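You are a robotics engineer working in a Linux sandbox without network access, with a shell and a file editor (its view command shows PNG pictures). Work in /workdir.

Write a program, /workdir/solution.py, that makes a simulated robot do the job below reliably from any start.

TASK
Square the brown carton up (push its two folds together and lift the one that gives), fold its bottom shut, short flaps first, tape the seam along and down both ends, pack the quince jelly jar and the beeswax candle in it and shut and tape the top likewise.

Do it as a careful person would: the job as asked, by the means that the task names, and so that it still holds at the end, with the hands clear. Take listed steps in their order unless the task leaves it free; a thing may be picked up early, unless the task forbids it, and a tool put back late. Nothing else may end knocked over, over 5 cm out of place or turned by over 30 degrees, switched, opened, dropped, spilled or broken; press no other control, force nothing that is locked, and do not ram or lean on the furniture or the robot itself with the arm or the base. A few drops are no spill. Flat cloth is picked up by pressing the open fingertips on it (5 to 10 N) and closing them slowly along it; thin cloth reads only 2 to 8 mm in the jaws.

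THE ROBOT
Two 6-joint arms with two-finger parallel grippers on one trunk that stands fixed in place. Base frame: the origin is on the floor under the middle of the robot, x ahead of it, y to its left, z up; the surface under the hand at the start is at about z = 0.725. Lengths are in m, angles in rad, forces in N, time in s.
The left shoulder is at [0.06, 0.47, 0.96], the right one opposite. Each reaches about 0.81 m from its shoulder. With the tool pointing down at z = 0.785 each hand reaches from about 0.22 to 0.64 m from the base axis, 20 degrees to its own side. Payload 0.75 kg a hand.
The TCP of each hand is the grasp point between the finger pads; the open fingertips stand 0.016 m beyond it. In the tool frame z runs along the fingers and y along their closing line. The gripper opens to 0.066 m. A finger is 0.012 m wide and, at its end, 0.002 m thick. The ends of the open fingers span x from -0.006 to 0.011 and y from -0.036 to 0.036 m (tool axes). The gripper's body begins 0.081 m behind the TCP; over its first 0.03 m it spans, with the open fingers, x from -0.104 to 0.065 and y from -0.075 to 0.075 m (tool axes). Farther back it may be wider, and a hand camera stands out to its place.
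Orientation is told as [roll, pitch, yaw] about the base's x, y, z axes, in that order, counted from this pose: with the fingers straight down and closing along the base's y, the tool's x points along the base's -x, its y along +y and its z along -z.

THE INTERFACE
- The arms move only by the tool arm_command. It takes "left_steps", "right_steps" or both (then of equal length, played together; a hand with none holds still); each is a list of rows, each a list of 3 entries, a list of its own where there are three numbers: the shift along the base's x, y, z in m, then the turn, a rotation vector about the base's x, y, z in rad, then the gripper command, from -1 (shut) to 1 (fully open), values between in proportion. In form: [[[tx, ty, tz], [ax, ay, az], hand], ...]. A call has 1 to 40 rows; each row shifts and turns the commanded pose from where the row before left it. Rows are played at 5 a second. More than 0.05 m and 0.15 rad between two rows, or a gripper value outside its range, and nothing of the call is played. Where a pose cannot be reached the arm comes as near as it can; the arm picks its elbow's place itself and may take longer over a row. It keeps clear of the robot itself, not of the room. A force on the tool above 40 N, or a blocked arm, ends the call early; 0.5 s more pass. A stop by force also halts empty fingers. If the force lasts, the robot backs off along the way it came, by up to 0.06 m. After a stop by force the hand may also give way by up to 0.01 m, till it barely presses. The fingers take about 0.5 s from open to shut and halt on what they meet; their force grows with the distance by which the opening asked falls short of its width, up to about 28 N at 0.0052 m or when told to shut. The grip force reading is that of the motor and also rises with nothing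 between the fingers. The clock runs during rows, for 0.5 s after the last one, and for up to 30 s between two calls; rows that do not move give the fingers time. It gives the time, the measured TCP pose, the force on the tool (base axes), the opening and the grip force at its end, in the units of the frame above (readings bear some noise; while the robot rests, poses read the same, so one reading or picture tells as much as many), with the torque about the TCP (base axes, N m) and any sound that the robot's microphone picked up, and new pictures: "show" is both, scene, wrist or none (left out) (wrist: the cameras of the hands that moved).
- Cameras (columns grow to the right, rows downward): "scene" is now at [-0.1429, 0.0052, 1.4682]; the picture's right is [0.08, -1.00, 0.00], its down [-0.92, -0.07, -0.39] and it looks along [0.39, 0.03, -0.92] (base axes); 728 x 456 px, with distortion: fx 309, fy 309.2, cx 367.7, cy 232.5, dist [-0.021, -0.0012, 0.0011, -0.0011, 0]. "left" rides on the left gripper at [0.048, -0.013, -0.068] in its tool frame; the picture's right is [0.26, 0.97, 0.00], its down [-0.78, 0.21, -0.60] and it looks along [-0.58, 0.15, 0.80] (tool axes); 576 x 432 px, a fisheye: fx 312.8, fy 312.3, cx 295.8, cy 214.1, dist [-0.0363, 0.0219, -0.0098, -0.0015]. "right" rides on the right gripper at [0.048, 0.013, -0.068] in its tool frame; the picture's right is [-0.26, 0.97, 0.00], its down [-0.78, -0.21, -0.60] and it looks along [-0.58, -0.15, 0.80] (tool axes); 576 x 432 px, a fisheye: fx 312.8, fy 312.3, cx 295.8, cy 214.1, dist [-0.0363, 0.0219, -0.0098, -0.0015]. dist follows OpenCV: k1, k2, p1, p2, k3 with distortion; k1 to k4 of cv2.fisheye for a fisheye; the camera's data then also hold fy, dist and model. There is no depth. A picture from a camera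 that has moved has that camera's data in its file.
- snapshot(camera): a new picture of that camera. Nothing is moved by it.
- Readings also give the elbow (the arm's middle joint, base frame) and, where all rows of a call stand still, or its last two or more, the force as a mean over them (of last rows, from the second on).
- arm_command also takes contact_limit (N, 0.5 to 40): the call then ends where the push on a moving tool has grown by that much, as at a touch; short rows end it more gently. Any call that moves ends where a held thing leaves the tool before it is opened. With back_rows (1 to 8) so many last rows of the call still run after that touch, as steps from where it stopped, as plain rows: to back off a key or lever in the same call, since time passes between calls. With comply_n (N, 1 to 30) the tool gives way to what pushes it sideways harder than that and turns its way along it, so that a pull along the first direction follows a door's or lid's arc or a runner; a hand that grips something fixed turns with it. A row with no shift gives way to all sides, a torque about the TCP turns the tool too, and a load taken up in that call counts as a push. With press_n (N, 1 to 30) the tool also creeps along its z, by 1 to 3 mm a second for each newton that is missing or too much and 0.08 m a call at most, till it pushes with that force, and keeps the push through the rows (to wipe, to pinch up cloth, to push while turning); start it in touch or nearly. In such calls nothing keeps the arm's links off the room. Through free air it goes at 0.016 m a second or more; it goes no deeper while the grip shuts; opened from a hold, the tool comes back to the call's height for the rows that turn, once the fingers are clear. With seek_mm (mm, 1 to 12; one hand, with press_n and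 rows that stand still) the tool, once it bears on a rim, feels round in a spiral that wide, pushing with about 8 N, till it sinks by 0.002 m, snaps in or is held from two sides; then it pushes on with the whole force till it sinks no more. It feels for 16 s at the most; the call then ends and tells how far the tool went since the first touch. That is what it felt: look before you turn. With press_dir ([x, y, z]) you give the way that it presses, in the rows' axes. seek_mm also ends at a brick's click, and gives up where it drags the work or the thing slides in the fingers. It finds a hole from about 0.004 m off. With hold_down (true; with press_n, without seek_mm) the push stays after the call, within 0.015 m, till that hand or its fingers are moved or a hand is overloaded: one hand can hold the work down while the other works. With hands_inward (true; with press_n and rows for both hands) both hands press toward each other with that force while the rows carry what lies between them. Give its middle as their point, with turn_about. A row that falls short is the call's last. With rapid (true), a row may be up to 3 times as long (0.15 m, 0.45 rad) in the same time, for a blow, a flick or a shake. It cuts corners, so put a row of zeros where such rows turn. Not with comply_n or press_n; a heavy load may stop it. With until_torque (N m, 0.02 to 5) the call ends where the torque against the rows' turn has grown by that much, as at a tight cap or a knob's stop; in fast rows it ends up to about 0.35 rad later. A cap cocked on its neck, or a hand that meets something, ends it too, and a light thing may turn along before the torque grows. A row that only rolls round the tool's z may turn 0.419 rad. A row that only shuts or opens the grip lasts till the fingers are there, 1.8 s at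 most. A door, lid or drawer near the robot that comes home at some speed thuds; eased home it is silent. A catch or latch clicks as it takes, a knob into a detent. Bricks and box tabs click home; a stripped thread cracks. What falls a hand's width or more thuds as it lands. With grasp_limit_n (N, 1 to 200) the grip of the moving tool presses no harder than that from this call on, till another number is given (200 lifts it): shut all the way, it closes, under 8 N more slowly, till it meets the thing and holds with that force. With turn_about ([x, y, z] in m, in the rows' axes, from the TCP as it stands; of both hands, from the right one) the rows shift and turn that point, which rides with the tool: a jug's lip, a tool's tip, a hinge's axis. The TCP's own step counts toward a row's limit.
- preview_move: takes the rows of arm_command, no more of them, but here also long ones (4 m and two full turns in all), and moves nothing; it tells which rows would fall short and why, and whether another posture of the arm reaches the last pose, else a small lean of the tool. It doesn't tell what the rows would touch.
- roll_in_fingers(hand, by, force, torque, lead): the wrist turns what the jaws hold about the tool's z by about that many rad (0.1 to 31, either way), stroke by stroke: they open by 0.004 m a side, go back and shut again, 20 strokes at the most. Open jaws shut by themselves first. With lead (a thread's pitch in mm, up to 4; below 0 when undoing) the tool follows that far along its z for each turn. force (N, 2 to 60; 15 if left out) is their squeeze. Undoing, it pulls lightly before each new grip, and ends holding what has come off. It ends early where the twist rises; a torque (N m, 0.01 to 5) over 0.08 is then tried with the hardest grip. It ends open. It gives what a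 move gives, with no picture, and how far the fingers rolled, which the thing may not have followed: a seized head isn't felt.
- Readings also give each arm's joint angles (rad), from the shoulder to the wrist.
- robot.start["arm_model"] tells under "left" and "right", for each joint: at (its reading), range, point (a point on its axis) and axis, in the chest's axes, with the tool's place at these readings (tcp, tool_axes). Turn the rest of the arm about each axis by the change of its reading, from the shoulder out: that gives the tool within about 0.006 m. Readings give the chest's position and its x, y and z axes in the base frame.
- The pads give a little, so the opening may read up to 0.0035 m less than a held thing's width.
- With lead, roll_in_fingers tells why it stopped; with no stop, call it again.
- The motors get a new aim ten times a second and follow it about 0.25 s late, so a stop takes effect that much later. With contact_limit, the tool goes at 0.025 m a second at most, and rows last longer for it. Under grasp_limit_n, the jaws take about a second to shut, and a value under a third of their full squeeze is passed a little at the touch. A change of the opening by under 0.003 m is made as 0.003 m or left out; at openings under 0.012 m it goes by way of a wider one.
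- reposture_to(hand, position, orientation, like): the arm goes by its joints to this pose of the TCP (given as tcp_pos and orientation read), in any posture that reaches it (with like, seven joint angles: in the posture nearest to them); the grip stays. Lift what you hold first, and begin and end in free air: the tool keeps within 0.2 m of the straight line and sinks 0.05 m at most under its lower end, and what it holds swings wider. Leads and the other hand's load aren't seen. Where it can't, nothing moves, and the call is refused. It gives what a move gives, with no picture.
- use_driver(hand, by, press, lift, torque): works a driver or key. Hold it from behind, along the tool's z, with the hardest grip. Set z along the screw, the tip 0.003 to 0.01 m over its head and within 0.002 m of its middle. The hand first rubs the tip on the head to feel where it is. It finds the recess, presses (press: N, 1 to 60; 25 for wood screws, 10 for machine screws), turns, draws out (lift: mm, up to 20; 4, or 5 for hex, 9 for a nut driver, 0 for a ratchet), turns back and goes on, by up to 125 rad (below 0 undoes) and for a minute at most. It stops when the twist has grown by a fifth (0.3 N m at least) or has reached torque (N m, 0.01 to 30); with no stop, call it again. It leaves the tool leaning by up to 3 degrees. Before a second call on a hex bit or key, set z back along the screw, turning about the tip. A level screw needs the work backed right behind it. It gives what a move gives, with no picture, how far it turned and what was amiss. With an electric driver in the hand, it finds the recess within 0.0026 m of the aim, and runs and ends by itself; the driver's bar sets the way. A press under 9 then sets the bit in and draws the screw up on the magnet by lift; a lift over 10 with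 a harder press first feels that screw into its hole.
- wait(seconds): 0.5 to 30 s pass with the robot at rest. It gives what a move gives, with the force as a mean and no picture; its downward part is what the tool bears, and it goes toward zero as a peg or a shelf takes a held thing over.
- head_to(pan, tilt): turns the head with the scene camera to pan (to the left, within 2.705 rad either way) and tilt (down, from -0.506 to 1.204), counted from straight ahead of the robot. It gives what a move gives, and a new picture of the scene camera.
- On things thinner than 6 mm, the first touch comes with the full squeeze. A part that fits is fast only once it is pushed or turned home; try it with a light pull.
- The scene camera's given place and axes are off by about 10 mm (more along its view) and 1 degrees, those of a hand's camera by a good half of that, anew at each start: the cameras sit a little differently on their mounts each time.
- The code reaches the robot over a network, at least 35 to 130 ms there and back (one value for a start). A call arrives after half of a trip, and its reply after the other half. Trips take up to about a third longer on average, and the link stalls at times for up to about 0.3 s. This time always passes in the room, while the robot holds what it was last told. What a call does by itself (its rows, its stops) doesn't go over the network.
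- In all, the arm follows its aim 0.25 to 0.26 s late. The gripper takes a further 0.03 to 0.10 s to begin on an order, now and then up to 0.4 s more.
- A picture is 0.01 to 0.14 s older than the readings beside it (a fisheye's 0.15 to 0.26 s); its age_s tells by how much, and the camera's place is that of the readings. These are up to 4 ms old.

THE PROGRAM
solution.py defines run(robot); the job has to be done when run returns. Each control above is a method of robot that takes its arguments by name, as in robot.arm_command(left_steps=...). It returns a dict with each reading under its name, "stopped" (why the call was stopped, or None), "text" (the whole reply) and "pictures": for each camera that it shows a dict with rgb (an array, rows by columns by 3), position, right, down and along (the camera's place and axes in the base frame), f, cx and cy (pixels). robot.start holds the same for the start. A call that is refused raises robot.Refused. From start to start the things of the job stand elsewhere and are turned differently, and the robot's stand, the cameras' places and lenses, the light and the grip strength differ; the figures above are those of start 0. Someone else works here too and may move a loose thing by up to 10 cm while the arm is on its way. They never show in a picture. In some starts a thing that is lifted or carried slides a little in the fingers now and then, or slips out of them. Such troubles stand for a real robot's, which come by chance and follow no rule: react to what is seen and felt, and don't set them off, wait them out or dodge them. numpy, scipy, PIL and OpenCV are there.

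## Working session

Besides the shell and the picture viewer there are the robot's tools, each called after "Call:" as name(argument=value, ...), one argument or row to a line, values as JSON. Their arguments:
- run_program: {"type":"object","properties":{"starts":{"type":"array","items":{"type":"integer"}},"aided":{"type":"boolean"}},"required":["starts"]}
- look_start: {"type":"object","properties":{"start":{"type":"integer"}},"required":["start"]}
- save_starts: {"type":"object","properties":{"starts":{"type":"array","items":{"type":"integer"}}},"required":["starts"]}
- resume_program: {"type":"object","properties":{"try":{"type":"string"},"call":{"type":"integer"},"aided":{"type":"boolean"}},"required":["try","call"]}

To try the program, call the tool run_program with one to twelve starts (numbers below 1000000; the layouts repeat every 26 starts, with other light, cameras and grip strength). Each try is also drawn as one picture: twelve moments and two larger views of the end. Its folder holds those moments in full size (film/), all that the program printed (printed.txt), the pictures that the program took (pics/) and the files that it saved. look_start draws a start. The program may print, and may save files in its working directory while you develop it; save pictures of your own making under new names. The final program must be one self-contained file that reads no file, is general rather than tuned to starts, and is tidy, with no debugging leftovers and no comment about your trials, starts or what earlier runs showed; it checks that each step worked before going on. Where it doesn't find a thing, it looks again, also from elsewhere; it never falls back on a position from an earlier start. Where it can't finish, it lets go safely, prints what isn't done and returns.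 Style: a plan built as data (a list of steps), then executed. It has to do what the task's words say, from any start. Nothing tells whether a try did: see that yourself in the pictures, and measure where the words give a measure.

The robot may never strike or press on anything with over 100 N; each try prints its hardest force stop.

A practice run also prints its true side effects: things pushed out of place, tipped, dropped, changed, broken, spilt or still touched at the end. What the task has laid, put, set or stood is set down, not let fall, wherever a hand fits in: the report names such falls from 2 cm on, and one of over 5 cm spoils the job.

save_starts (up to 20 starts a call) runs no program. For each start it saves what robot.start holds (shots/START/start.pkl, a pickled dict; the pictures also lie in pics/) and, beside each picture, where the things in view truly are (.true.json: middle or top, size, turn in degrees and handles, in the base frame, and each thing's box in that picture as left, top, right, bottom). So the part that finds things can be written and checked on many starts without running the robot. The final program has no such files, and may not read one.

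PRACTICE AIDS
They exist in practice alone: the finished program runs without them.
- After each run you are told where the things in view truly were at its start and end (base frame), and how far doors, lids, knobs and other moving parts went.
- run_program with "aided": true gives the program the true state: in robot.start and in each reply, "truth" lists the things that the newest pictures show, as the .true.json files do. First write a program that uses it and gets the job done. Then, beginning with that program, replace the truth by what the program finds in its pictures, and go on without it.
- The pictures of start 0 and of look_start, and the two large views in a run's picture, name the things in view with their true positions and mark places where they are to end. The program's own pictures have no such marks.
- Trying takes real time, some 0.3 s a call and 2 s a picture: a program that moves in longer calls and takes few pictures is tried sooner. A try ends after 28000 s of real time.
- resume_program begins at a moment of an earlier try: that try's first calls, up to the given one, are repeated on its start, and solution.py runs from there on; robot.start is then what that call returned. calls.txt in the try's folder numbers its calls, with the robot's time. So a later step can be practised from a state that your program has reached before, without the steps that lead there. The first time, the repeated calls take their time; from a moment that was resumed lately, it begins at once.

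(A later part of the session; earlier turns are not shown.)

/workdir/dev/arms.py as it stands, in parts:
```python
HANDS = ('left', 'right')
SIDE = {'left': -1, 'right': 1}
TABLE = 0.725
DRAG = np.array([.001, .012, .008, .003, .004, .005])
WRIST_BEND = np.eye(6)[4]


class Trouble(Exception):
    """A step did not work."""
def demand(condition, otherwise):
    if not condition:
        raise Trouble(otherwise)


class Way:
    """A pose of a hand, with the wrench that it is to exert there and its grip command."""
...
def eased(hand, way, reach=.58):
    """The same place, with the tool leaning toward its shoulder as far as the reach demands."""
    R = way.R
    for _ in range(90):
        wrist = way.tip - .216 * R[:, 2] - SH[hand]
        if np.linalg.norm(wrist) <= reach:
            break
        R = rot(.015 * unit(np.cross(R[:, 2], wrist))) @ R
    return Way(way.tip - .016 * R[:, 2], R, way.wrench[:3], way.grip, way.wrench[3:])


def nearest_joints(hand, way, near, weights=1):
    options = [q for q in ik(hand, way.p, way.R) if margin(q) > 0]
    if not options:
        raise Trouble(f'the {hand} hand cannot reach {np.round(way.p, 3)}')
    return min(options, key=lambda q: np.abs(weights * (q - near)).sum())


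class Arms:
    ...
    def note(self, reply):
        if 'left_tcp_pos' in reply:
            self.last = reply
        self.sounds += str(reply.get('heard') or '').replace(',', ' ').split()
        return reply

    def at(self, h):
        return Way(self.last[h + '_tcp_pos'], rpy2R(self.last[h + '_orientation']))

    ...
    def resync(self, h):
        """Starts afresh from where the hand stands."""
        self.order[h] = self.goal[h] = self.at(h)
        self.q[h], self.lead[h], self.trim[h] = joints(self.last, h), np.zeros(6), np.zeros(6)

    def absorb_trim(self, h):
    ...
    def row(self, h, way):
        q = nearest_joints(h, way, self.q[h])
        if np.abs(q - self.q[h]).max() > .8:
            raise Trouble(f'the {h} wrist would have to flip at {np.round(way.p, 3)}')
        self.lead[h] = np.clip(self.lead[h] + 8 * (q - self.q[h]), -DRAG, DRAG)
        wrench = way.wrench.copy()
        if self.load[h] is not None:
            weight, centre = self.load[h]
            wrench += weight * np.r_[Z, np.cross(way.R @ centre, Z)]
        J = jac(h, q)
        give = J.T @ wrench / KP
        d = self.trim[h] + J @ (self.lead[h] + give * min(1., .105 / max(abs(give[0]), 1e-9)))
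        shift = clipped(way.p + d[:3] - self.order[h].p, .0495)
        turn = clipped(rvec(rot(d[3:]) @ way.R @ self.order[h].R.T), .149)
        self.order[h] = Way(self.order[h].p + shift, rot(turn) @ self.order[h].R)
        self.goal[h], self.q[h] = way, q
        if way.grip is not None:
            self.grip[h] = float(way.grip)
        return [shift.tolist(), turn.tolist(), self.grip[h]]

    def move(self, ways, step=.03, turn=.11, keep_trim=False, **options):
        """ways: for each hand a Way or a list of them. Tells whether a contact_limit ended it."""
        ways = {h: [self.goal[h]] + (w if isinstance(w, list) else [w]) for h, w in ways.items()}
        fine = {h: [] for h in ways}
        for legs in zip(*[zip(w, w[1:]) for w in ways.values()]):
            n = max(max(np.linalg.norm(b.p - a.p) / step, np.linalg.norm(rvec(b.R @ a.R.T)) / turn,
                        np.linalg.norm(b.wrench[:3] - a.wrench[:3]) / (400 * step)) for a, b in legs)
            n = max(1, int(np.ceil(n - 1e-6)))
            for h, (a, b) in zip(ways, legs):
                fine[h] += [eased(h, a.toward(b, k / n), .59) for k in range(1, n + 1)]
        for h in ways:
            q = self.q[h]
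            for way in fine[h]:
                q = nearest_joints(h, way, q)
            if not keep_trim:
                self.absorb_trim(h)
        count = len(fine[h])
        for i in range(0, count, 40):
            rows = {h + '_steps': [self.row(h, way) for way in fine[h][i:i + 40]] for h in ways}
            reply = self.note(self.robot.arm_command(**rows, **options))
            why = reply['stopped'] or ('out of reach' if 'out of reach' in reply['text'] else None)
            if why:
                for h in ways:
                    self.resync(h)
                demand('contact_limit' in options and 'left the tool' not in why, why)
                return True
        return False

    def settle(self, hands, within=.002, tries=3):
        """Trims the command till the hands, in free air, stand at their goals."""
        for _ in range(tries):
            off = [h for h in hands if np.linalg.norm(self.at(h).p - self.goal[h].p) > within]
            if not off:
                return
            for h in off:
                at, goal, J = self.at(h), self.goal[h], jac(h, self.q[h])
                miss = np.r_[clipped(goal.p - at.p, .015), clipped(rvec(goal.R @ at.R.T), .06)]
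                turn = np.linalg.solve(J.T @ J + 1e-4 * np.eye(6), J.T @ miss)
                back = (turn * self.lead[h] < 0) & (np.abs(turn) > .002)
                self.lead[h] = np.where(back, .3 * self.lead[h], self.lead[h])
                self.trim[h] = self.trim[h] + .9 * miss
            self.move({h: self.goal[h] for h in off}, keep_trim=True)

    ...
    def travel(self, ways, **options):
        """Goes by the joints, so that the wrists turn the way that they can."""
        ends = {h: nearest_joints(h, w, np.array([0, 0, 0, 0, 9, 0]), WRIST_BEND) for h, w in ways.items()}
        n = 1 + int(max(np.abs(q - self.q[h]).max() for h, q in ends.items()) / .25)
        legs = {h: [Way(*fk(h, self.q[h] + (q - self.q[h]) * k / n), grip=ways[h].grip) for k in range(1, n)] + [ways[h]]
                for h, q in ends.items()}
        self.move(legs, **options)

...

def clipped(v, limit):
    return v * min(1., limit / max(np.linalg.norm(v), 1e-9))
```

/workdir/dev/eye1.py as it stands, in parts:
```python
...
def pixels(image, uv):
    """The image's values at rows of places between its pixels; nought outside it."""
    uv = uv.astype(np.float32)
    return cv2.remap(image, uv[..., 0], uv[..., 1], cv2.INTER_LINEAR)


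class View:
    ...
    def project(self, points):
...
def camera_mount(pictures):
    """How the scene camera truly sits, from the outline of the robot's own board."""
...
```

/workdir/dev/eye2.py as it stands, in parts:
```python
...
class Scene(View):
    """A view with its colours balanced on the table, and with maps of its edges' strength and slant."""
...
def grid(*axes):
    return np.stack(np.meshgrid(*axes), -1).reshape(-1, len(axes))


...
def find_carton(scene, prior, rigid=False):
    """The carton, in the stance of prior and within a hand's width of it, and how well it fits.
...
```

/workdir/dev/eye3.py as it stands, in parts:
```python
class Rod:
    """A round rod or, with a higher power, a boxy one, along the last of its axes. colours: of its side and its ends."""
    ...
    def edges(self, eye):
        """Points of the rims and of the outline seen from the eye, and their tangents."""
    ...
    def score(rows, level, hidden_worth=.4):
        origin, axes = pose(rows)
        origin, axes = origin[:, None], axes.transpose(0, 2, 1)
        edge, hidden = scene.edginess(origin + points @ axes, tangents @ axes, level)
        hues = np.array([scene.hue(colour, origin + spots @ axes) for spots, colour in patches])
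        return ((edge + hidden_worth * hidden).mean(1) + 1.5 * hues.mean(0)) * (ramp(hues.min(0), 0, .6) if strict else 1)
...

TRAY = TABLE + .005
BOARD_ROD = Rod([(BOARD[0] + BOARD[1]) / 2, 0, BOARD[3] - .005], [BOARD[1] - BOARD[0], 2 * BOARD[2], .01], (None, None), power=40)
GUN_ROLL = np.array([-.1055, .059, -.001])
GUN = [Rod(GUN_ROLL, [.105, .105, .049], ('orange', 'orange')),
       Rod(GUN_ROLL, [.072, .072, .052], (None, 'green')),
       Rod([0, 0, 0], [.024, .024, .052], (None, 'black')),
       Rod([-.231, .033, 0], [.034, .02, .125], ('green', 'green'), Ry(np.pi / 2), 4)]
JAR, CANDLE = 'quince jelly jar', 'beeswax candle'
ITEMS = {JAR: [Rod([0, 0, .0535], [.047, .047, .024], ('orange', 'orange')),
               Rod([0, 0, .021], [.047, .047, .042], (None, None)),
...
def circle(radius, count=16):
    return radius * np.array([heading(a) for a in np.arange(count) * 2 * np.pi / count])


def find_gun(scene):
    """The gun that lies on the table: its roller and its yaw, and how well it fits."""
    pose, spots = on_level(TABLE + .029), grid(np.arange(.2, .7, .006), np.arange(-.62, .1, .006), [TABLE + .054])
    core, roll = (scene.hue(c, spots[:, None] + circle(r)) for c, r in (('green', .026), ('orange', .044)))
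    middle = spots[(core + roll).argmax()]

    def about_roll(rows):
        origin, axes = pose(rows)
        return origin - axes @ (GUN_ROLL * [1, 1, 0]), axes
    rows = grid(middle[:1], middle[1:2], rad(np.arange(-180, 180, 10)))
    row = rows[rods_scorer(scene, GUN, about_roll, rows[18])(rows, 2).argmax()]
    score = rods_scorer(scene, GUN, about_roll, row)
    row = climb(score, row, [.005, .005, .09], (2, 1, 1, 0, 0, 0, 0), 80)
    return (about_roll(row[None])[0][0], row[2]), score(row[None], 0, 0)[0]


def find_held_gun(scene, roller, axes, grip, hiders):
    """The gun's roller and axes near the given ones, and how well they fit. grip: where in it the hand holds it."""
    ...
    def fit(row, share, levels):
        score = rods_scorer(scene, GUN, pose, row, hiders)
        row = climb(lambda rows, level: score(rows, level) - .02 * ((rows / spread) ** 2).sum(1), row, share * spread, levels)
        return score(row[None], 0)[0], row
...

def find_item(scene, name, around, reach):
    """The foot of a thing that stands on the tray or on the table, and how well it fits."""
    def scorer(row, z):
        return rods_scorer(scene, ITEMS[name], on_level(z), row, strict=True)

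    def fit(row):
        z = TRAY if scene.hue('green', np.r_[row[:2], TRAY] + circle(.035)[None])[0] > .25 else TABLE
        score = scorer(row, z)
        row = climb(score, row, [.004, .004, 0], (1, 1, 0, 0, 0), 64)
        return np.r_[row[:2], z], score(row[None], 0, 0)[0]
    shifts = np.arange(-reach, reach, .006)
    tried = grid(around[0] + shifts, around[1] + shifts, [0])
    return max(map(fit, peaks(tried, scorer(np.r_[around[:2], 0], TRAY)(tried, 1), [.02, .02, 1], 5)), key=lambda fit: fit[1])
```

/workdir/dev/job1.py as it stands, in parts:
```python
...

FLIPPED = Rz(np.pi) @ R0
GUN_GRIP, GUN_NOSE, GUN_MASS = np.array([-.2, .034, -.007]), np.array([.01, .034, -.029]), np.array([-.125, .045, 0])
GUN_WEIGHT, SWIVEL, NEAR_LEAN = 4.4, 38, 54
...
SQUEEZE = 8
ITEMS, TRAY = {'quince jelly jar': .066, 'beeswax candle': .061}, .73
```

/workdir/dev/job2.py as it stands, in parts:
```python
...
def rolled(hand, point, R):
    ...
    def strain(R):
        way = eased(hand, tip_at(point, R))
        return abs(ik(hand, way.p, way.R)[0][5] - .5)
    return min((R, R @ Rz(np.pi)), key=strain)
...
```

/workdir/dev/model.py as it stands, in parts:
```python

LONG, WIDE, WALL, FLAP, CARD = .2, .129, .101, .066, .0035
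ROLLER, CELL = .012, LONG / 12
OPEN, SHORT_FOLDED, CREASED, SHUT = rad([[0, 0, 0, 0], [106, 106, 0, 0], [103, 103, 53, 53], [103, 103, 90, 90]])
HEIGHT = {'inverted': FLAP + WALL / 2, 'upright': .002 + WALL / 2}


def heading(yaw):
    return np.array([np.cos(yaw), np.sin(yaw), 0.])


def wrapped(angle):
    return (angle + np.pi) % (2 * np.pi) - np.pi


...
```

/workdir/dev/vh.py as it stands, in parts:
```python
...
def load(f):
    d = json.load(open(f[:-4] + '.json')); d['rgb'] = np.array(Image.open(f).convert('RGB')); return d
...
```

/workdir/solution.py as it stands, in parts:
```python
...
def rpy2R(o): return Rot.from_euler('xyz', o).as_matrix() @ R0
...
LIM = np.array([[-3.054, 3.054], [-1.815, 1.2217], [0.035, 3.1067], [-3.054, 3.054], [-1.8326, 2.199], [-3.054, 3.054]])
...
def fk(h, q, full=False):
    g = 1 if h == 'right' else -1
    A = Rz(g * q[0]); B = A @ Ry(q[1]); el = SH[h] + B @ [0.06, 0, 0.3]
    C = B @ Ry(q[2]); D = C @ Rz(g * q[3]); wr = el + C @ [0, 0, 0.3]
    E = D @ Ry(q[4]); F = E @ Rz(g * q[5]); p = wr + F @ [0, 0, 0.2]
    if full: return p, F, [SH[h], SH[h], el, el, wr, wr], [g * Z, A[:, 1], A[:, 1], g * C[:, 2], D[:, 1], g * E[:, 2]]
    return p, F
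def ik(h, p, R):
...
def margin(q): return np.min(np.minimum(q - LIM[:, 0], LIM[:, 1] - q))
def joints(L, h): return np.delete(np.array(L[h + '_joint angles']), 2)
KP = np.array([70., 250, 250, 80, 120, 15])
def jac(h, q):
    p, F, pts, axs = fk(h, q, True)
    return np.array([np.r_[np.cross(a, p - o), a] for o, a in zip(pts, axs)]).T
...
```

```bash
cd /workdir/dev && cat logwrap.py mock.py res.py p.sh vh.py full.py r1.py data.py t21.py t24.py; head -c 600 ord.py
```

```text
import pickle as _pk
_run = run
class _Log:
    def __init__(s, r):
        s._r = r; s.start = r.start; s.Refused = r.Refused; s.log = [('start', {}, s._strip(r.start))]
    def _strip(s, r):
        r = dict(r); r['pictures'] = {c: {k: (v if k != 'rgb' else int(np.asarray(v, np.int64).sum())) for k, v in p.items()} for c, p in (r.get('pictures') or {}).items()}; return r
    def __getattr__(s, n):
        def f(**kw):
            r = getattr(s._r, n)(**kw); s.log.append((n, kw, s._strip(r))); return r
        return f
def run(robot):
    import sys, traceback
    L = _Log(robot); mock = getattr(robot, 'mock', False) is True
    if mock: return _run(L)
    out = sys.stdout; sys.stdout = open('log.txt', 'w', buffering=1); note = ''
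    try: _run(L)
    except Exception as e:
        note = 'EXC %r at %s' % (e, ' '.join(f'{f.name}:{f.lineno}' for f in traceback.extract_tb(e.__traceback__)[2:])); print(note)
    finally:
        sys.stdout = out; _pk.dump(L.log, open('log.pkl', 'wb')); _pk.dump(STATES, open('states.pkl', 'wb'))
        print(*[l[:160] for l in open('log.txt').read().split('\n') if l.startswith(('EXC', '>>', 'Not done', 'Done'))][-12:], sep='\n')
"""Kinematic dry run: python3 mock.py RUNDIR CALL  |  python3 mock.py shots/N"""
import sys, pickle, runpy, copy, json, os
sys.path.insert(0, '/workdir/dev')
from geo import *
GP = gun_pts()
class Mock:
    mock = True
    class Refused(Exception): pass
    def __init__(s, src, call=None):
        s.truth = {}
        if call is None:
            st = pickle.load(open(src + '/start.pkl', 'rb'))
            for c in ('scene', 'left', 'right'):
                for t in json.load(open(f'{src}/pics/000_{c}.true.json'))['things']: s.truth[t['name']] = t
        else:
            log = pickle.load(open(src + '/log.pkl', 'rb')); st = {}
            for n, kw, r in log[:call + 1 if call >= 0 else None]:
                st.update(r)
                for t in r.get('truth') or []: s.truth[t['name']] = t
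        s.st = st; st['truth'] = list(s.truth.values()); s.start = copy.deepcopy(st); s.n = 0
        if call is not None and 'RESUME' in open('/workdir/solution.py').read()[:40000]: s.fix = True
        s.pose = {h: (np.array(st[h + '_tcp_pos']), rpy2R(st[h + '_orientation'])) for h in SH}
    def reply(s): s.n += 1; s.st['stopped'] = None; s.st['text'] = ''; s.st['mock'] = True; s.st['pictures'] = {'scene': None, 'left': None, 'right': None}; r = copy.deepcopy(s.st); r['pictures'] = {c: {} for c in r['pictures']}; return r
    W = {}
    C = None
    def world(s, **kw):
        if 'carton' in kw:
            c = kw.pop('carton'); v = np.cross(c.t, c.u)
            if c.stance == 'lying': s.C = (c.c, np.column_stack([c.u, Z, c.t]), np.array([.1 + .0645 * abs(np.cos(c.angle)), .002 + .0645 * np.sin(c.angle), .1165]))
            else:
                up = .066 * max(np.cos(c.flaps).max(), 0); lo = .725; hi = c.top[2] + up
                s.C = (np.r_[c.c[:2], (lo + hi) / 2], np.column_stack([c.u, v, Z]), np.array([.1035, .068, (hi - lo) / 2]))
        s.W.update(kw)
    def clash(s, worst):
        P = {h: arm_pts(h, joints(s.st, h), s.st[h + '_opening']) for h in SH}; d = {}
        far = {h: P[h][np.linalg.norm(P[h] - s.pose[h][0], axis=1) > .045] for h in SH}
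        d['hands'] = dpts(P['left'], P['right'])
        for h in SH:
            d[h + '-board'] = dboard(P[h]); d[h + '-table'] = far[h][:, 2].min() - .725
            if s.travel and s.C: d[h + '-travel'] = dbox(P[h], *s.C)
            for n, b in s.W.items():
                if n != 'gun' and b is not None: d[h + '-' + n] = dbox(far[h], *b)
        if s.W.get('gun') is not None:
            p, R = s.pose['right']; o, G = s.W['gun']; g = p + (o + GP @ G.T) @ R.T
            d['gun-left'] = dpts(g, P['left']); d['gun-board'] = dboard(g); body = GP[:, 0] < -.03
            d['gun-table'] = g[:, 2].min() - .725
            for n, b in s.W.items():
                if n != 'gun' and b is not None: d['gun-' + n] = dbox(g[body], *b)
        for k, v in d.items(): worst[k] = min(worst.get(k, 9), v)
    def arm_command(s, **kw):
        hs = [h for h in SH if kw.get(h + '_steps')]; bad = {}; worst = {}
        n = len(kw[hs[0] + '_steps']); assert n <= 40
        touch = 'contact_limit' in kw
        import traceback; s.travel = any(f.name == 'travel' for f in traceback.extract_stack())
        if touch: n = max(1, int(n * .55))
        for i in range(n):
            for h in hs:
                t, a, g = kw[h + '_steps'][i]; p, R = s.pose[h]; q = joints(s.st, h)
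                assert np.linalg.norm(t) <= .05 and np.linalg.norm(a) <= .15 and -1 <= g <= 1, (t, a, g)
                p = p + t; R = rot(a) @ R; qs = ik(h, p, R)
                if not qs: bad[h] = ('reach', p)
                else:
                    q1 = min(qs, key=lambda x: np.abs(x - q).sum())
                    if margin(q1) < 0 or np.abs(q1 - q).max() > .6: bad[h] = ('limit/jump', np.degrees(q).round(), np.degrees(q1).round())
                    q = q1; worst[h + '-limit'] = min(worst.get(h + '-limit', 9), margin(q) / 5); worst[h + '-q5'] = min(worst.get(h + '-q5', 9), abs(q[4]) / 10)
                s.pose[h] = p, R; s.st[h + '_tcp_pos'] = np.round(p, 4).tolist(); s.st[h + '_orientation'] = R2rpy(R).tolist(); s.st[h + '_joint angles'] = np.insert(q, 2, 0).tolist()
                s.st[h + '_opening'] = round((g + 1) * .033, 4)
            s.clash(worst)
        if bad: print('!!!!!!', bad)
        near = {k: round(float(v), 3) for k, v in worst.items() if v < float(os.environ.get('NEAR', .015)) and (k.split('-')[0] not in SH or k.split('-')[0] in hs)}
        if near:
            import traceback
            st = [f for f in traceback.extract_stack() if 'solution' in f.filename and f.name not in ('move', 'f', 'place', 'travel', 'settle', 'shift')]
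            print('   ## near', f'{st[-1].name}:{st[-1].lineno}', near)
        s.st['clock'] = round(s.st['clock'] + .5 + .2 * n, 1)
        r = s.reply()
        if touch: r['stopped'] = 'touch'
        return r
    def reposture_to(s, hand, position, orientation, like):
        s.pose[hand] = np.array(position), rpy2R(orientation); s.st[hand + '_tcp_pos'] = position; s.st[hand + '_orientation'] = orientation; s.st[hand + '_joint angles'] = like
        if margin(np.delete(like, 2)) < 0: print('!!!!! post', hand, np.degrees(like).round())
        return s.reply()
    def __getattr__(s, n): return lambda **kw: s.reply()
if __name__ == '__main__':
    runpy.run_path('/workdir/solution.py')['run'](Mock(sys.argv[1], int(sys.argv[2]) if len(sys.argv) > 2 else None))
"""python3 res.py RUN [STEPNAME|CALL] -> ord.py with the state after that step; without, lists the steps"""
import sys, pickle, glob
run = glob.glob('/workdir/runs/' + sys.argv[1] + '*')[0]
calls = [(int(l.split()[0]), float(l.split()[1]), l.split()[3]) for l in open(run + '/calls.txt') if l.split()[0].isdigit()]
S = pickle.load(open(run + '/states.pkl', 'rb'))
def call_at(t): return min((c for c in calls if c[2] == 'wait'), key=lambda c: abs(c[1] - t))[0]
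if len(sys.argv) < 3:
    print([(v['after'], t, call_at(t)) for t, v in S.items() if 'after' in v]); sys.exit()
if sys.argv[2].isdigit(): t = [c[1] for c in calls if c[0] == int(sys.argv[2])][0]; k = min(S, key=lambda x: abs(x - t)); n = sys.argv[2]
else: k = [t for t, v in S.items() if v.get('after') == sys.argv[2]][-1]; n = call_at(k)
print('try', run.split('/')[-1], 'call', n, 't', k); open('/workdir/dev/ord.py', 'w').write('RESUME = %r\n' % pickle.dumps(S[k]))
#!/bin/bash
# p.sh RUN [pattern] : printed output, shortened
f=$(ls -d /workdir/runs/$1* | head -1); g=$f/log.txt; [ -f $g ] || g=$f/printed.txt; cat $g | sed 's/  */ /g; s/np.float64//g' | cut -c1-${W:-150} | grep -E "${2:-.}"
import numpy as np, cv2, json, glob, pickle, time, sys
from PIL import Image
from scipy.optimize import least_squares
from scipy.spatial import cKDTree
np.set_printoptions(precision=3, suppress=True, linewidth=200)
import os
for _f in ['kin.py', 'arms.py', 'model.py', 'job1.py'] + sorted(glob.glob('/workdir/dev/eye[0-9].py')): exec(compile(open(os.path.join('/workdir/dev', _f)).read(), _f, 'exec'))
from data import pics
def load(f):
    d = json.load(open(f[:-4] + '.json')); d['rgb'] = np.array(Image.open(f).convert('RGB')); return d
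def shot(n):
    f = f'/workdir/shots/{n}/pics/000_scene.png'; T = json.load(open(f[:-4] + '.true.json')); T = T if isinstance(T, list) else T['things']
    return load(f), {x['name'].replace('brown carton ', ''): x for x in T}
def true_carton(T):
    exs = [s * np.array(T[n]['axis']) for n, s in (('front bottom flap', -1), ('back bottom flap', 1), ('front top flap', 1), ('back top flap', -1)) if n in T]
    eys = [-np.array(T[n]['axis']) for n in ('left wall', 'back wall', 'right wall') if n in T]
    w = [T[n]['now'] for n in ('left wall', 'right wall') if n in T] + [180 - T[n]['now'] for n in ('back wall',) if n in T]
    if not exs or not eys or 'brown carton' not in T: return None
    ex = unit(np.mean(exs, 0)); ey = np.mean(eys, 0); ey = unit(ey - ex * (ey @ ex)); ez = np.cross(ex, ey); th = rad(w[0])
    d = np.cos(th) * ex + np.sin(th) * ez; c = np.array(T['brown carton']['centre']) + .0018 * ez + .0645 * d
    g = lambda n, e, df=0: rad(T[f'{n} {e} flap']['now']) if f'{n} {e} flap' in T else df
    if abs(ez[2]) > .998:
        u = ex if ex[1] < 0 else -ex; d = d if d[2] > 0 else -d
        return Carton('lying', c[0], c[1], np.arctan2(u[1], u[0]), np.arccos(u @ d), taped=g('front', 'bottom') > 1.4 or g('back', 'bottom') > 1.4)
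    if abs(ey[2]) > .998:
        st = 'inverted' if ey[2] < 0 else 'upright'; e = 'bottom' if st == 'inverted' else 'top'
        u = ex if ex[1] < 0 else -ex; far = np.cross(Z, u); lo = ('front', 'back') if d @ far > 0 else ('back', 'front'); d = d if d @ far > 0 else -d
        l = [g(lo[0], e, g(lo[1], e)), g(lo[1], e, g(lo[0], e))]; s = g('left', e, g('right', e, 1.8 if max(l) > .3 else 0))
        return Carton(st, c[0], c[1], np.arctan2(u[1], u[0]), np.arccos(u @ d), [s, s] + l)
def overlay(scene, pts, col=(0, 255, 255), im=None, s=3):
    if im is None: im = cv2.resize(scene.rgb.astype(np.uint8), None, fx=s, fy=s, interpolation=cv2.INTER_CUBIC)
    for q in scene.project(pts): cv2.circle(im, (int((q[0] + .5) * s), int((q[1] + .5) * s)), 1, col, -1)
    return im
def carton_pts(scene, c):
    m = CartonModel(c); row = np.r_[c.x, c.y, c.yaw, c.angle, c.flaps[1:]]; o, a = m.axes(row)
    return (o[0] + m.points @ a[0])[m.in_view(row, scene.place)]
_cal = {}
def cal(run):
    if run not in _cal:
        P = [load(p['file']) for p in pics(run) if p['call'] == 'head_to']; m = camera_mount(P); _cal[run] = m
    return _cal[run]
TAPE = ['fold_short', 'fold_long', 'hold_shut', 'take_gun', 'tape_far_end', 'tape_seam', 'tape_near_end', 'return_gun']
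def run(robot):
    play(robot, ['begin', 'square', ('stand', 'inverted')] + TAPE + ['straighten', 'lay_down', ('stand', 'upright'), ('pack', 'quince jelly jar', 1), ('pack', 'beeswax candle', -1), 'rest'] + TAPE + ['rest', 'look'])
def run(robot):
    play(robot, ['fold_long', 'hold_shut', 'take_gun', 'tape_far_end', 'tape_seam', 'tape_near_end', 'return_gun'])
"""Pictures of a run, with their step, truth and the hands' readings."""
import pickle, glob, os, numpy as np, json
from PIL import Image
def pics(run, cam='scene'):
    d = glob.glob('/workdir/runs/' + run + '*')[0]
    L = pickle.load(open(d + '/log.pkl', 'rb')); S = pickle.load(open(d + '/states.pkl', 'rb'))
    ends = sorted((t, v['after']) for t, v in S.items() if 'after' in v)
    cache = d + f'/sums_{cam}.pkl'
    if not os.path.exists(cache): pickle.dump({int(np.asarray(Image.open(f).convert('RGB'), np.int64).sum()): f for f in glob.glob(d + f'/pics/*_{cam}.png')}, open(cache, 'wb'))
    sums = pickle.load(open(cache, 'rb')); out = []; last = None
    for i, (n, kw, r) in enumerate(L):
        if 'left_tcp_pos' in r: last = r
        p = r.get('pictures', {}).get(cam)
        if p and p['rgb'] in sums:
            t = last['clock']
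            out.append(dict(file=sums[p['rgb']], call=n, kw=kw, t=t, step=next((s for e, s in ends if e >= t), '?'), last=last,
                            truth={x['name'].replace('brown carton ', ''): x for x in r.get('truth') or []}))
    return out
"""carton fits, hands clear (at rest), with wrong-stance hypotheses"""
from vh import *
rng=np.random.default_rng(1); rows={}; bad=[]
for run in sys.argv[1:]:
    m=cal(run)
    for p in pics(run):
        L=p['last']
        if p['call']=='start' or p['kw'].get('pan',0) or p['kw'].get('tilt',.95)!=.95 or min(abs(L[h+'_tcp_pos'][1]) for h in HANDS)<.38 or p['step'] in('pack','take_gun'): continue
        c=true_carton(p['truth'])
        if c is None: continue
        if p['step'] in ('straighten','lay_down','look','tape_near_end') or c.stance=='lying' and c.taped: c=c.but(taped=True)
        if c.angle<.1: c=c.but(angle=rad(2))
        t0=time.time(); sc=Scene(load(p['file']),m)
        pr=c.but(x=c.x+rng.uniform(-.06,.06),y=c.y+rng.uniform(-.06,.06),yaw=c.yaw+rng.uniform(-.4,.4),angle=c.angle+(c.angle>.2)*rng.uniform(-.1,.1),flaps=np.where(c.flaps>.3,c.flaps+rng.uniform(-.05,.05),0))
        f,q=find_carton(sc,pr); t1=time.time()-t0
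        wrong=[find_carton(sc,Carton(st,c.x,c.y,c.yaw,taped=tp))[1] for st,tp in(('lying',False),('lying',True),('inverted',False),('upright',False))]
        e=np.r_[(f.x-c.x)*1e3,(f.y-c.y)*1e3,np.degrees(np.r_[f.yaw-c.yaw,f.angle-c.angle,(f.flaps-c.flaps)[1:]])]
        print(run,p['file'][-13:-10],p['step'],c.stance,np.degrees(np.r_[c.angle,c.flaps[1:]]).round(),e.round(),'q %.2f t %.1f'%(q,t1),np.round(wrong,2),flush=True)
from vh import *
def true_gun(p):
    g=p['truth']['green tape gun']
    if g['tilt']<3:
        A=Rz(rad(g['yaw'])); return np.array(g['handles'][0])+A@[.234,-.034,0],A
    d=unit(np.array(g['centre'])-g['handles'][0]); R=rpy2R(p['last']['right_orientation'])
    y=-R[:,1]; z=unit(np.cross(d,y)); x=rot(-z*np.arcsin(.185))@d
    return np.array(g['handles'][0])+.237*x-.0275*np.cross(z,x)+.0055*z, np.column_stack([x,np.cross(z,x),z])
def rod_pts(sc,rods,o,A):
    eye=(sc.place-o)@A; P=np.vstack([r.edges(eye)[0] for r in rods]); return o+P[unhidden(P,eye,rods)]@A.T
def crop(sc,pts,at,s=5,w=240,h=290):
    im=overlay(sc,pts,s=s); u=(sc.project(at)*s).astype(int)+400; im=np.pad(im,((400,400),(400,400),(0,0))); return im[u[1]-h:u[1]+h,u[0]-w:u[0]+w].copy()
if __name__=='__main__':
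  ims=[]
  for run,n in (('075_start4',None),('078_start15',None),('078_start7','236'),('078_start7','242'),('078_start7','273'),('078_start7','309')):
    m,g=cal(run)
    p=[p for p in pics(run) if (p['file'][-13:-10]==n if n else p['call']=='head_to')][-1]
    sc=Scene(load(p['file']),m,g); o,A=true_gun(p)
    ims.append(crop(sc,rod_pts(sc,GUN,o,A),o+A@[-.14,.04,0]))
  Image.fromarray(np.vstack([np.hstack(ims[:3]),np.hstack(ims[3:])])).save('/workdir/v/a.png')
RESUME = b'\x80\x04\x95F\x16\x00\x00\x00\x00\x00\x00}\x94(\x8c\x01T\x94}\x94(\x8c\x0cbrown carton\x94}\x94(\x8c\x04name\x94\x8c\x0cbrown carton\x94\x8c\x06centre\x94]\x94(G?\xd6\xb8Q\xeb\x85\x1e\xb8G\xbf\xba\x1c\xac\x081&\xe9G?\xea\xe9x\xd4\xfd\xf3\xb6e\x8c\x04size\x94]\x94(G?\xc9\x99\x99\x99\x99\x99\x9aG?\xb9\xdb"\xd0\xe5`BG?pbM\xd2\xf1\xa9\xfce\x8c\x03yaw\x94G\xc0B\x00\x00\x00\x00\x00\x00\x8c\x04tilt\x94KZ\x8c\nfoot_top_z\x94]\x94(G?\xe9O\xdf;dZ\x1dG?\xec\x8bC\x95\x81\x06%eu\x8c\x10quince jelly jar\x94}\x94(h\x05\x8c\x10quince jelly jar\x94h\x07]\x94(G?\xdcZ\x1c\xac\x081\'G?\xd4\xdd/\x1a\x9f
```

```bash
cd /workdir/dev && ls ../runs/080*; ./p.sh 080_start15 | tail -12; python3 - <<'E'
import pickle,glob
L=pickle.load(open(glob.glob('/workdir/runs/080_start15')[0]+'/log.pkl','rb'))
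for i,(n,kw,r) in enumerate(L):
    if r.get('stopped') and 'left the' in r['stopped']:
        print(i,r['text'][:900])
        for n,kw,r in L[i-1:i+4]: print(n,r.get('clock'),r.get('right_opening'),r.get('right_grasp_force'),r.get('right_tcp_pos'))
E
```

```text
calls.txt
film
film.png
log.pkl
log.txt
pics
printed.txt
solution.py
states.pkl
 TRUE wall 87 b[103 103 53 52] t[? 0 2 ?] ton [0.354, -0.101, 0.841] y-38.0 t90
 carton inverted [ 0.397 -0.051 0.841] yaw -38.1 angle 87.4 [103. 103. 53. 52.]
==== STEP hold_shut t 254.2
 TRUE wall 87 b[103 103 53 52] t[0 0 2 1] ton [0.354, -0.101, 0.841] y-38.0 t90
 carton inverted [ 0.397 -0.051 0.841] yaw -38.1 angle 87.4 [103. 103. 53. 52.]
hold l t 269.6 p [ 0.34 -0.007 0.914] e [-5. 2. 1.] [ 2. 1. -0.] F [0.3, -0.9, 9.0] op 0.0365
 TRUE wall 87 b[106 103 91 86] t[0 0 0 2] ton [0.354, -0.098, 0.842] y-38.0 t90
 carton inverted [ 0.397 -0.048 0.842] yaw -37.7 angle 86.9 [106. 103. 91. 86.]
==== STEP take_gun t 270.8
grip r t 288.1 p [ 0.291 -0.313 0.746] e [ 0. -1. -1.] [-0. 0. -0.] F [-0.5, 0.8, 0.3] op 0.022
 STOP stopped in row 15 (right hand): the held thing left the tool; the commanded pose is now the measured one
EXC Trouble('stopped in row 15 (right hand): the held thing left the tool; the commanded pose is now the measured one') at play:308 take_gun:794 move:
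52 clock: 297.5
left_tcp_pos: [0.341, -0.008, 0.9167]
left_orientation: [-0.033, 0.405, 2.421]
left_ft_force: [-1.2, 1.4, 4.8]
left_ft_torque: [-0.05, -0.01, -0.01]
left_opening: 0.0365
left_grasp_force: 1.7
left_joint angles: [1.103, 0.506, 0.0, 1.381, -0.23, 0.899, -2.642]
left_elbow: [0.1489, 0.294, 1.1929]
right_tcp_pos: [0.4598, -0.3708, 0.962]
right_orientation: [0.009, -0.684, 1.696]
right_ft_force: [-0.3, 0.7, 0.6]
right_ft_torque: [0.01, -0.01, -0.02]
right_opening: 0.0
right_grasp_force: 20.8
right_joint angles: [-0.061, 0.283, 0.0, 1.679, 0.679, 1.391, -1.962]
right_elbow: [0.201, -0.4791, 1.2311]
right joints allow a turn about the tool's z of: [4.887, -1.047]
chest position: [-0.0001, -0.0, 0.96]
chest axes: [[1.0, 0.0, 0.0001], [0.0, 1.0, 0.0], [-0.0001, 0.0, 1.0]]
head pan, tilt: [0.0, 0.951]
stopped in row 15 (right hand): the held thing left the tool; the commanded pose is 
arm_command 293.4 0.022 26.0 [0.3438, -0.3368, 0.87]
arm_command 297.5 0.0 20.8 [0.4598, -0.3708, 0.962]
```

```bash
cd /workdir/dev && cat > head.py <<'EOF'
"""Squares a flat carton up, folds and tapes its bottom, packs a jar and a candle in it, and shuts and tapes its top.

The things are found by fitting models of their edges and colours to the pictures. The work itself is the list PLAN.
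"""
from collections import Counter, namedtuple
from contextlib import suppress

import cv2
import numpy as np
from scipy.optimize import least_squares
from scipy.spatial import cKDTree
from scipy.spatial.transform import Rotation as Rot

EOF
cat > kin.py <<'EOF'
X, Y, Z = np.eye(3)
DOWNWARD = np.diag([-1., 1., -1.])
rad = np.radians


def rot(v):
    return Rot.from_rotvec(v).as_matrix()


def rvec(R):
    return Rot.from_matrix(R).as_rotvec()


def Ry(angle):
    c, s = np.cos(angle), np.sin(angle)
    return np.array([[c, 0, s], [0, 1, 0], [-s, 0, c]])


def Rz(angle):
    c, s = np.cos(angle), np.sin(angle)
    return np.array([[c, -s, 0], [s, c, 0], [0, 0, 1]])


def unit(v):
    return np.asarray(v, float) / np.linalg.norm(v)


def clipped(v, limit):
    return v * min(1., limit / max(np.linalg.norm(v), 1e-9))


def frame(z, y):
    z = unit(z)
    y = unit(y - z * (y @ z))
    return np.column_stack([np.cross(y, z), y, z])


HANDS, SIDE = ('left', 'right'), {'left': -1, 'right': 1}
SHOULDER = {h: np.array([.06, -SIDE[h] * .47, .96]) for h in HANDS}
UPPER_ARM, FOREARM, HAND = np.array([.06, 0, .3]), .3, .2
RANGE = np.array([[-3.054, 3.054], [-1.815, 1.2217], [.035, 3.1067], [-3.054, 3.054], [-1.8326, 2.199], [-3.054, 3.054]])
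STIFFNESS = np.array([70., 250, 250, 80, 120, 15])
DRAG = np.array([.001, .012, .008, .003, .004, .005])


def links(hand, q):
    """The tool's place and axes, and the Jacobian."""
    side, shoulder = SIDE[hand], SHOULDER[hand]
    A = Rz(side * q[0])
    B = A @ Ry(q[1])
    C = B @ Ry(q[2])
    D = C @ Rz(side * q[3])
    R = D @ Ry(q[4]) @ Rz(side * q[5])
    elbow = shoulder + B @ UPPER_ARM
    wrist = elbow + FOREARM * C[:, 2]
    p = wrist + HAND * R[:, 2]
    axes = np.array([side * Z, A[:, 1], A[:, 1], side * C[:, 2], D[:, 1], side * R[:, 2]])
    return p, R, np.c_[np.cross(axes, p - np.array([shoulder, shoulder, elbow, elbow, wrist, wrist])), axes].T


def postures(hand, p, R):
    """The joint angles that reach a pose with the elbow up, for either bend of the wrist."""
    side, wrist, upper = SIDE[hand], p - HAND * R[:, 2] - SHOULDER[hand], np.linalg.norm(UPPER_ARM)
    cosine = (wrist @ wrist - upper ** 2 - FOREARM ** 2) / (2 * upper * FOREARM)
    if abs(cosine) > 1:
        return []
    bearing, bend, crook = np.arctan2(wrist[1], wrist[0]), np.arccos(cosine), np.arctan2(UPPER_ARM[0], UPPER_ARM[2])
    lean = np.arctan2(np.hypot(*wrist[:2]), wrist[2]) - np.arctan2(FOREARM * np.sin(bend), upper + FOREARM * cosine)
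    M = (Rz(bearing) @ Ry(lean + bend)).T @ R
    return [np.array([side * bearing, lean - crook, bend + crook, side * np.arctan2(s * M[1, 2], s * M[0, 2]),
                      s * np.arccos(np.clip(M[2, 2], -1, 1)), side * np.arctan2(s * M[2, 1], -s * M[2, 0])]) for s in (1, -1)]
EOF
cp old/c9/kin.py old/kin_old.py 2>/dev/null; ls old old/c9; head -5 geo.py
python3 - <<'EOF'
import re
s=open('arms.py').read()
s=s.replace("""HANDS = ('left', 'right')
SIDE = {'left': -1, 'right': 1}
TABLE = 0.725
DRAG = np.array([.001, .012, .008, .003, .004, .005])
WRIST_BEND = np.eye(6)[4]
""","")
s=s.replace("SH[hand]","SHOULDER[hand]")
s=s.replace("""def nearest_joints(hand, way, near, weights=1):
    options = [q for q in ik(hand, way.p, way.R) if margin(q) > 0]
    if not options:
        raise Trouble(f'the {hand} hand cannot reach {np.round(way.p, 3)}')
    return min(options, key=lambda q: np.abs(weights * (q - near)).sum())
""","""def allowed_postures(hand, way):
    allowed = [q for q in postures(hand, way.p, way.R) if np.all((RANGE[:, 0] < q) & (q < RANGE[:, 1]))]
    demand(allowed, f'the {hand} hand cannot reach {np.round(way.p, 3)}')
    return allowed


def next_posture(hand, way, before):
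    q = min(allowed_postures(hand, way), key=lambda q: np.abs(q - before).sum())
    demand(np.abs(q - before).max() < .8, f'the {hand} wrist would have to flip')
    return q
""")
s=s.replace("""        q = nearest_joints(h, way, self.q[h])
        if np.abs(q - self.q[h]).max() > .8:
            raise Trouble(f'the {h} wrist would have to flip at {np.round(way.p, 3)}')
""","""        q = next_posture(h, way, self.q[h])
""")
s=s.replace("q = nearest_joints(h, way, q)","q = next_posture(h, way, q)")
s=s.replace("nearest_joints(h, w, np.array([0, 0, 0, 0, 9, 0]), WRIST_BEND)","allowed_postures(h, w)[0]")
s=s.replace("Way(*fk(h, self.q[h] + (q - self.q[h]) * k / n), grip","Way(*links(h, self.q[h] + (q - self.q[h]) * k / n)[:2], grip")
s=s.replace("J = jac(h, q)","J = links(h, q)[2]").replace("jac(h, self.q[h])","links(h, self.q[h])[2]").replace("/ KP","/ STIFFNESS")
s=s.replace("rpy2R(self.last[h + '_orientation'])","Rot.from_euler('xyz', self.last[h + '_orientation']).as_matrix() @ DOWNWARD")
s=s.replace("""        self.q[h], self.lead[h], self.trim[h] = joints(self.last, h), np.zeros(6), np.zeros(6)
""","""        self.q[h], self.lead[h], self.trim[h] = np.delete(self.last[h + '_joint angles'], 2), np.zeros(6), np.zeros(6)
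""")
s=s.replace("""

def clipped(v, limit):
    return v * min(1., limit / max(np.linalg.norm(v), 1e-9))
""","")
open('arms.py','w').write(s)
s=open('job2.py').read().replace("ik(hand, way.p, way.R)","postures(hand, way.p, way.R)"); open('job2.py','w').write(s)
EOF
head -12 arms.py; tail -5 arms.py; cat geo.py
```

```text
old:
base0.py
bot.py
box.py
c9
e1.py
e10.py
e11.py
e12.py
e13.py
e14.py
e15.py
e16.py
e17.py
e18.py
e19.py
e2.py
e20.py
e21.py
e22.py
e23.py
e24.py
e25.py
e26.py
e27.py
e28.py
e29.py
e3.py
e30.py
e31.py
e32.py
e33.py
e34.py
e35.py
e36.py
e37.py
e38.py
e39.py
e4.py
e40.py
e41.py
e42.py
e43.py
e44.py
e45.py
e5.py
e6.py
e7.py
e8.py
e9.py
gun.py
gun2.py
job4_a.py
kin_old.py
md.py
order.py
t1.py
t2.py
t3.py
t4.py
t5.py
t6.py
t7.py
t8.py
t9.py
tape.py

old/c9:
arms.py
cam.py
data.py
dbg.py
eye1.py
eye2.py
eye3.py
fric.py
full.py
geo.py
job1.py
job2.py
job3.py
job4.py
job5.py
kin.py
lg.py
logwrap.py
mock.py
model.py
mont.py
ord.py
r1.py
res.py
rips.py
stiff.py
t10.py
t11.py
t12.py
t13.py
t14.py
t15.py
t16.py
t20.py
t21.py
t22.py
t23.py
t24.py
t25.py
t26.py
t27.py
t28.py
t_job3.py
truth.py
vh.py
"""Point models of hands, arms and the gun, for designing poses."""
from kin import *
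def boxpts(lo, hi, n=(3, 3, 3)):
    return np.array(np.meshgrid(*[np.linspace(a, b, k) for a, b, k in zip(lo, hi, n)])).reshape(3, -1).T
def hand_pts(op=0.):


class Trouble(Exception):
    """A step did not work."""


def demand(condition, otherwise):
    if not condition:
        raise Trouble(otherwise)


class Way:
            for h in grips:
                self.resync(h)

    def wait(self, seconds):
        self.note(self.robot.wait(seconds=seconds))
"""Point models of hands, arms and the gun, for designing poses."""
from kin import *
def boxpts(lo, hi, n=(3, 3, 3)):
    return np.array(np.meshgrid(*[np.linspace(a, b, k) for a, b, k in zip(lo, hi, n)])).reshape(3, -1).T
def hand_pts(op=0.):
    P = []
    for d in np.linspace(0, .09, 10):
        for s in (-1, 1):
            for x in (-.006 - d * .2, .006 + d * .2):
                P += [[x, s * op / 2, .016 - d], [x, s * min(op / 2 + .002 + d * .5, .075), .016 - d]]
    P = [np.array(P), boxpts([-.033, -.075, -.104], [.025, .075, -.079], (3, 9, 2)), boxpts([.035, -.025, -.094], [.065, .03, -.07], (2, 3, 2)),
         boxpts([-.125, -.045, -.149], [-.045, .045, -.104], (5, 5, 3))]
    a = np.linspace(0, 2 * np.pi, 10, endpoint=False)
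    P += [np.c_[.036 * np.cos(a), .036 * np.sin(a), z + 0 * a] for z in np.linspace(-.11, -.23, 7)]
    return np.vstack(P)
def arm_pts(h, q, op=0.):
    p, F, pts, _ = fk(h, q, True); el, wr = pts[2], pts[4]
    d = unit(wr - el); u = unit(np.cross(d, Z + .01)); v = np.cross(d, u); a = np.linspace(0, 2 * np.pi, 8, endpoint=False)
    fore = np.vstack([el + (wr - el) * k + .036 * (np.outer(np.cos(a), u) + np.outer(np.sin(a), v)) for k in np.linspace(0, 1, 12)])
    return np.vstack([p + hand_pts(op) @ F.T, fore])
def gun_pts():
    a = np.linspace(0, 2 * np.pi, 20, endpoint=False); P = []
    for z in (-.029, 0, .025):
        P += [np.c_[.012 * np.cos(a[::2]), .012 * np.sin(a[::2]), z + 0 * a[::2]], np.c_[-.11 + .055 * np.cos(a), .058 + .055 * np.sin(a), z + 0 * a], [[-.014, .026, z]]]
    P += [boxpts([-.295, .023, -.015], [-.174, .045, .015], (8, 2, 2)), [[-.174 * k, -.008 + .03 * k, -.029] for k in np.linspace(0, 1, 10)]]
    return np.vstack(P)
def dbox(P, c, A, half):
    d = np.abs((P - c) @ A) - half
    return (np.linalg.norm(np.maximum(d, 0), axis=1) + np.minimum(d.max(1), 0)).min()
def dboard(P): return dbox(P, np.array([-.1, 0, .733]), np.eye(3), np.array([.3, .7, .1]))
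def dpts(P, Q):
    from scipy.spatial import cKDTree
    return cKDTree(P).query(Q)[0].min()
```

```bash
cd /workdir/dev && cp old/kin_old.py kin_old.py && sed -i 's/^from kin import/from kin_old import/' geo.py && sed -i '1,2d' arms.py && sed -i '1i\\n' arms.py && python3 - <<'EOF'
s=open('model.py').read()
s=s.replace("LONG, WIDE, WALL, FLAP, CARD =","TABLE, TRAY = .725, .73\nLONG, WIDE, WALL, FLAP, CARD =")
s=s.replace("""HEIGHT = {'inverted': FLAP + WALL / 2, 'upright': .002 + WALL / 2}
""","""HEIGHT = {'inverted': FLAP + WALL / 2, 'upright': .002 + WALL / 2}
JAR, CANDLE = 'quince jelly jar', 'beeswax candle'
ITEM_HEIGHT = {JAR: .066, CANDLE: .061}
# The gun's frame: the origin in its roller, x away from its handle, z up when it lies.
GUN_GRIP, GUN_NOSE, GUN_MASS = np.array([[-.2, .034, -.007], [.01, .034, -.029], [-.125, .045, 0]])
""")
s+='''

class Spot:
    """Where a thing is: the foot of the jar or the candle, or the middle and the yaw of the lying gun."""

    def __init__(self, p, yaw=0.):
        self.p, self.yaw = p, yaw

    def off(self, other):
        return max(np.linalg.norm(self.p - other.p), .08 * abs(wrapped(self.yaw - other.yaw)))

    def point(self, of_gun):
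        return self.p + Rz(self.yaw) @ (of_gun - GUN_MASS)

    def turned(self, yaw, about):
        return Spot(self.point(about) - Rz(yaw) @ (about - GUN_MASS), yaw)
'''
open('model.py','w').write(s)

s=open('eye3.py').read()
s=s.replace("TRAY = TABLE + .005\n","").replace("JAR, CANDLE = 'quince jelly jar', 'beeswax candle'\n","")
s=s.replace('The gun that lies on the table: its roller and its yaw, and how well it fits.','The gun that lies on the table, and how well it fits.')
s=s.replace("    return (about_roll(row[None])[0][0], row[2]), score(row[None], 0, 0)[0]","    return Spot(about_roll(row[None])[0][0] + Rz(row[2]) @ GUN_MASS, row[2]), score(row[None], 0, 0)[0]")
s=s.replace("def find_item(scene, name, around, reach):","def find_item(scene, name, around=(.45, .27), reach=.26):")
s=s.replace('The foot of a thing that stands on the tray or on the table, and how well it fits.','A thing that stands on the tray or on the table, and how well it fits.')
s=s.replace("return np.r_[row[:2], z], score","return Spot(np.r_[row[:2], z]), score")
open('eye3.py','w').write(s)
EOF
cat > eye4.py <<'EOF'


WORKING_GAZE, OTHER_GAZES = (0., .95), ((.4, 1.15), (-.4, 1.15))
ENOUGH = {'carton': 1.27, 'tape gun': 2.2, JAR: 2.7, CANDLE: 2.7}


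class Eyes:
    def __init__(self, arms):
        self.arms, self.mount = arms, np.zeros(6)

    def gaze(self, pan, tilt):
        return self.arms.note(self.arms.robot.head_to(pan=pan, tilt=tilt))['pictures']['scene']

    def calibrate(self):
        self.mount = camera_mount([self.gaze(*gaze) for gaze in ((.6, 1.2), (-.6, 1.2), (0., 1.2), WORKING_GAZE)])

    def scene(self, camera='scene'):
        picture = self.arms.note(self.arms.robot.snapshot(camera=camera))['pictures'][camera]
        return Scene(picture, self.mount * (camera == 'scene'))

    def search(self, name, finder):
        """What the finder sees well enough, if need be with the head turned elsewhere."""
        found, quality = finder(self.scene())
        if quality < ENOUGH[name]:
            print('   not seen', name, 'q %.2f' % quality)  #D
            others = [finder(Scene(self.gaze(*gaze), self.mount)) for gaze in OTHER_GAZES]
            found, quality = max(others, key=lambda fit: fit[1])
            self.gaze(*WORKING_GAZE)
        self.report(name, found, quality)  #D
        demand(quality >= ENOUGH[name], f'the {name} is not to be seen')
        return found

    def carton(self, priors):
        return self.search('carton', lambda scene: max((find_carton(scene, prior) for prior in priors), key=lambda fit: fit[1]))

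    def carton_stayed(self, carton):
        found, quality = find_carton(self.scene(), carton, rigid=True)
        print('   stayed? %.0f mm q %.2f' % (found.off(carton) * 1e3, quality))  #D
        return found.off(carton) < .009 and quality > 1.05

    def gun(self):
        return self.search('tape gun', find_gun)

    def gun_stayed(self, gun):
        found, quality = find_gun(self.scene())
        print('   gun stayed? %.0f mm q %.2f' % (found.off(gun) * 1e3, quality))  #D
        return found.off(gun) < .008 and quality > ENOUGH['tape gun']

    def held_gun(self, roller, axes, grip, box):
        """The gun's roller and axes; the given ones, if too little of it shows."""
        hider = Rod(box.top - .085 * Z, [LONG + 2 * CARD, WIDE + 2 * CARD, .17], (None, None), Rz(box.yaw), 40)
        seen, quality = find_held_gun(self.scene(), roller, axes, grip, [hider])
        self.report('held', (seen, (roller, axes)), quality)  #D
        return seen if quality > 1.6 else (roller, axes)

    def item(self, name):
        return self.search(name, lambda scene: find_item(scene, name))

    def item_under_hand(self, name, item):
        found, quality = find_item(self.scene('left'), name, item.p, .04)
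        print('   under hand q %.2f' % quality, np.round((found.p - item.p) * 1e3))  #D
        return found.off(item) < .02 and quality > 2.5

    def clutter(self):
        """Points of the table that other things take up, and those of them that tall things do."""
        scene, spots = self.scene(), grid(np.arange(.22, .8, .006), np.arange(-.45, .55, .006), [TABLE])
        specks = spots[:, None] + circle(.003, 4)
        tray = spots[(scene.hue('green', specks + .012 * Z) > .7) & (spots[:, 1] > 0)]
        tall = [spots[scene.hue('white', specks) > .7], X[None]]
        gun, quality = find_gun(scene)
        if quality > ENOUGH['tape gun']:
            tall += [gun.point(point)[None] for rod in GUN for point in rod.edges(Z)[0]]
        for name in ITEMS:
            item, quality = find_item(scene, name)
            if quality > ENOUGH[name]:
                tall.append(item.p + circle(.025))
        return np.vstack(tall + [tray])[:, :2], np.vstack(tall)[:, :2]

    def bare_pieces(self, box):
        """How many pieces of the strip are wanting on the seam and at the top of the near end."""
        scene = self.scene()
        seam = [box.top + (k - 5.5) * CELL * box.u + CARD / 2 * Z for k in range(12)]
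        spots = np.array(seam + [box.top - (LONG / 2 + CARD) * box.u - down * Z for down in (.008, .023)])[:, None]
        on, beside = (scene.project(spots + np.outer([-aside, aside], box.d)) for aside in (.01, .043))
        orange = scene.warm + scene.light / 2200
        print('   tape', pixels(orange, on).mean(1).round(2), pixels(orange, beside).mean(1).round(2))  #D
        return int((pixels(orange, on).mean(1) < np.median(pixels(orange, beside)) + .075).sum())
EOF
python3 - <<'EOF'
s=open('/workdir/dev/job1.py').read()
a=s.index("FLIPPED =")
s=s[:a].replace("R0)","DOWNWARD)")+'''GUN_WEIGHT, SWIVEL, NEAR_LEAN, SQUEEZE = 4.4, 38, 54, 8


def gun_in_hand(swivel):
    """The gun's roller and axes in the tool's frame, when it has swivelled so many degrees between the pads."""
    axes = (Ry(-rad(swivel)) @ Rz(np.pi) @ DOWNWARD).T
    return -axes @ GUN_GRIP, axes


def gun_raised(gun, angle, turn=0., lift=0.):
    """The gun's roller and axes, once it is tipped up over its nose from where it lies."""
    axes = Rz(gun.yaw + rad(turn)) @ Ry(rad(angle))
    return gun.point(GUN_NOSE) - axes @ GUN_NOSE + lift * (Z - .7 * X), axes


def gun_rolling(way, lean):
    """The gun's axes as it rolls along a level way, its handle leaning ahead."""
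    down, across = -np.cos(rad(lean)) * Z - np.sin(rad(lean)) * way, np.cross(Z, way)
    return np.column_stack([down, np.cross(across, down), across])


def gun_bearing(gun):
    handle = gun.point(GUN_GRIP) - SHOULDER['right']
    return np.arctan2(handle[1], handle[0])


def within_wrist(gun, about):
    """The gun turned about a point of its own, till the wrist can reach the way that it lies."""
    return gun.turned(min(gun.yaw, gun_bearing(gun) - rad(12)), about)


def holding(roller, axes, in_hand, force=(0, 0, 0), grip=None):
    R = axes @ in_hand[1].T
    arm = R @ in_hand[0]
    return Way(roller - arm, R, force, grip, np.cross(arm, force))
'''
open('/workdir/dev/job1.py','w').write(s)
EOF
sed -i "s/for _f in \['kin.py', 'arms.py'/for _f in ['head.py', 'kin_old.py', 'kin.py', 'arms.py'/" vh.py
python3 - <<'EOF'
from vh import *
rng=np.random.default_rng(0)
for h in HANDS:
  for _ in range(50):
    q=rng.uniform(LIM[:,0],LIM[:,1]); p,R,J=links(h,q); p2,R2=fk(h,q)
    assert np.allclose(p,p2) and np.allclose(R,R2) and np.allclose(J,jac(h,q))
    assert np.allclose(postures(h,p,R),ik(h,p,R))
print('ok')
EOF
```

```text
ok
```

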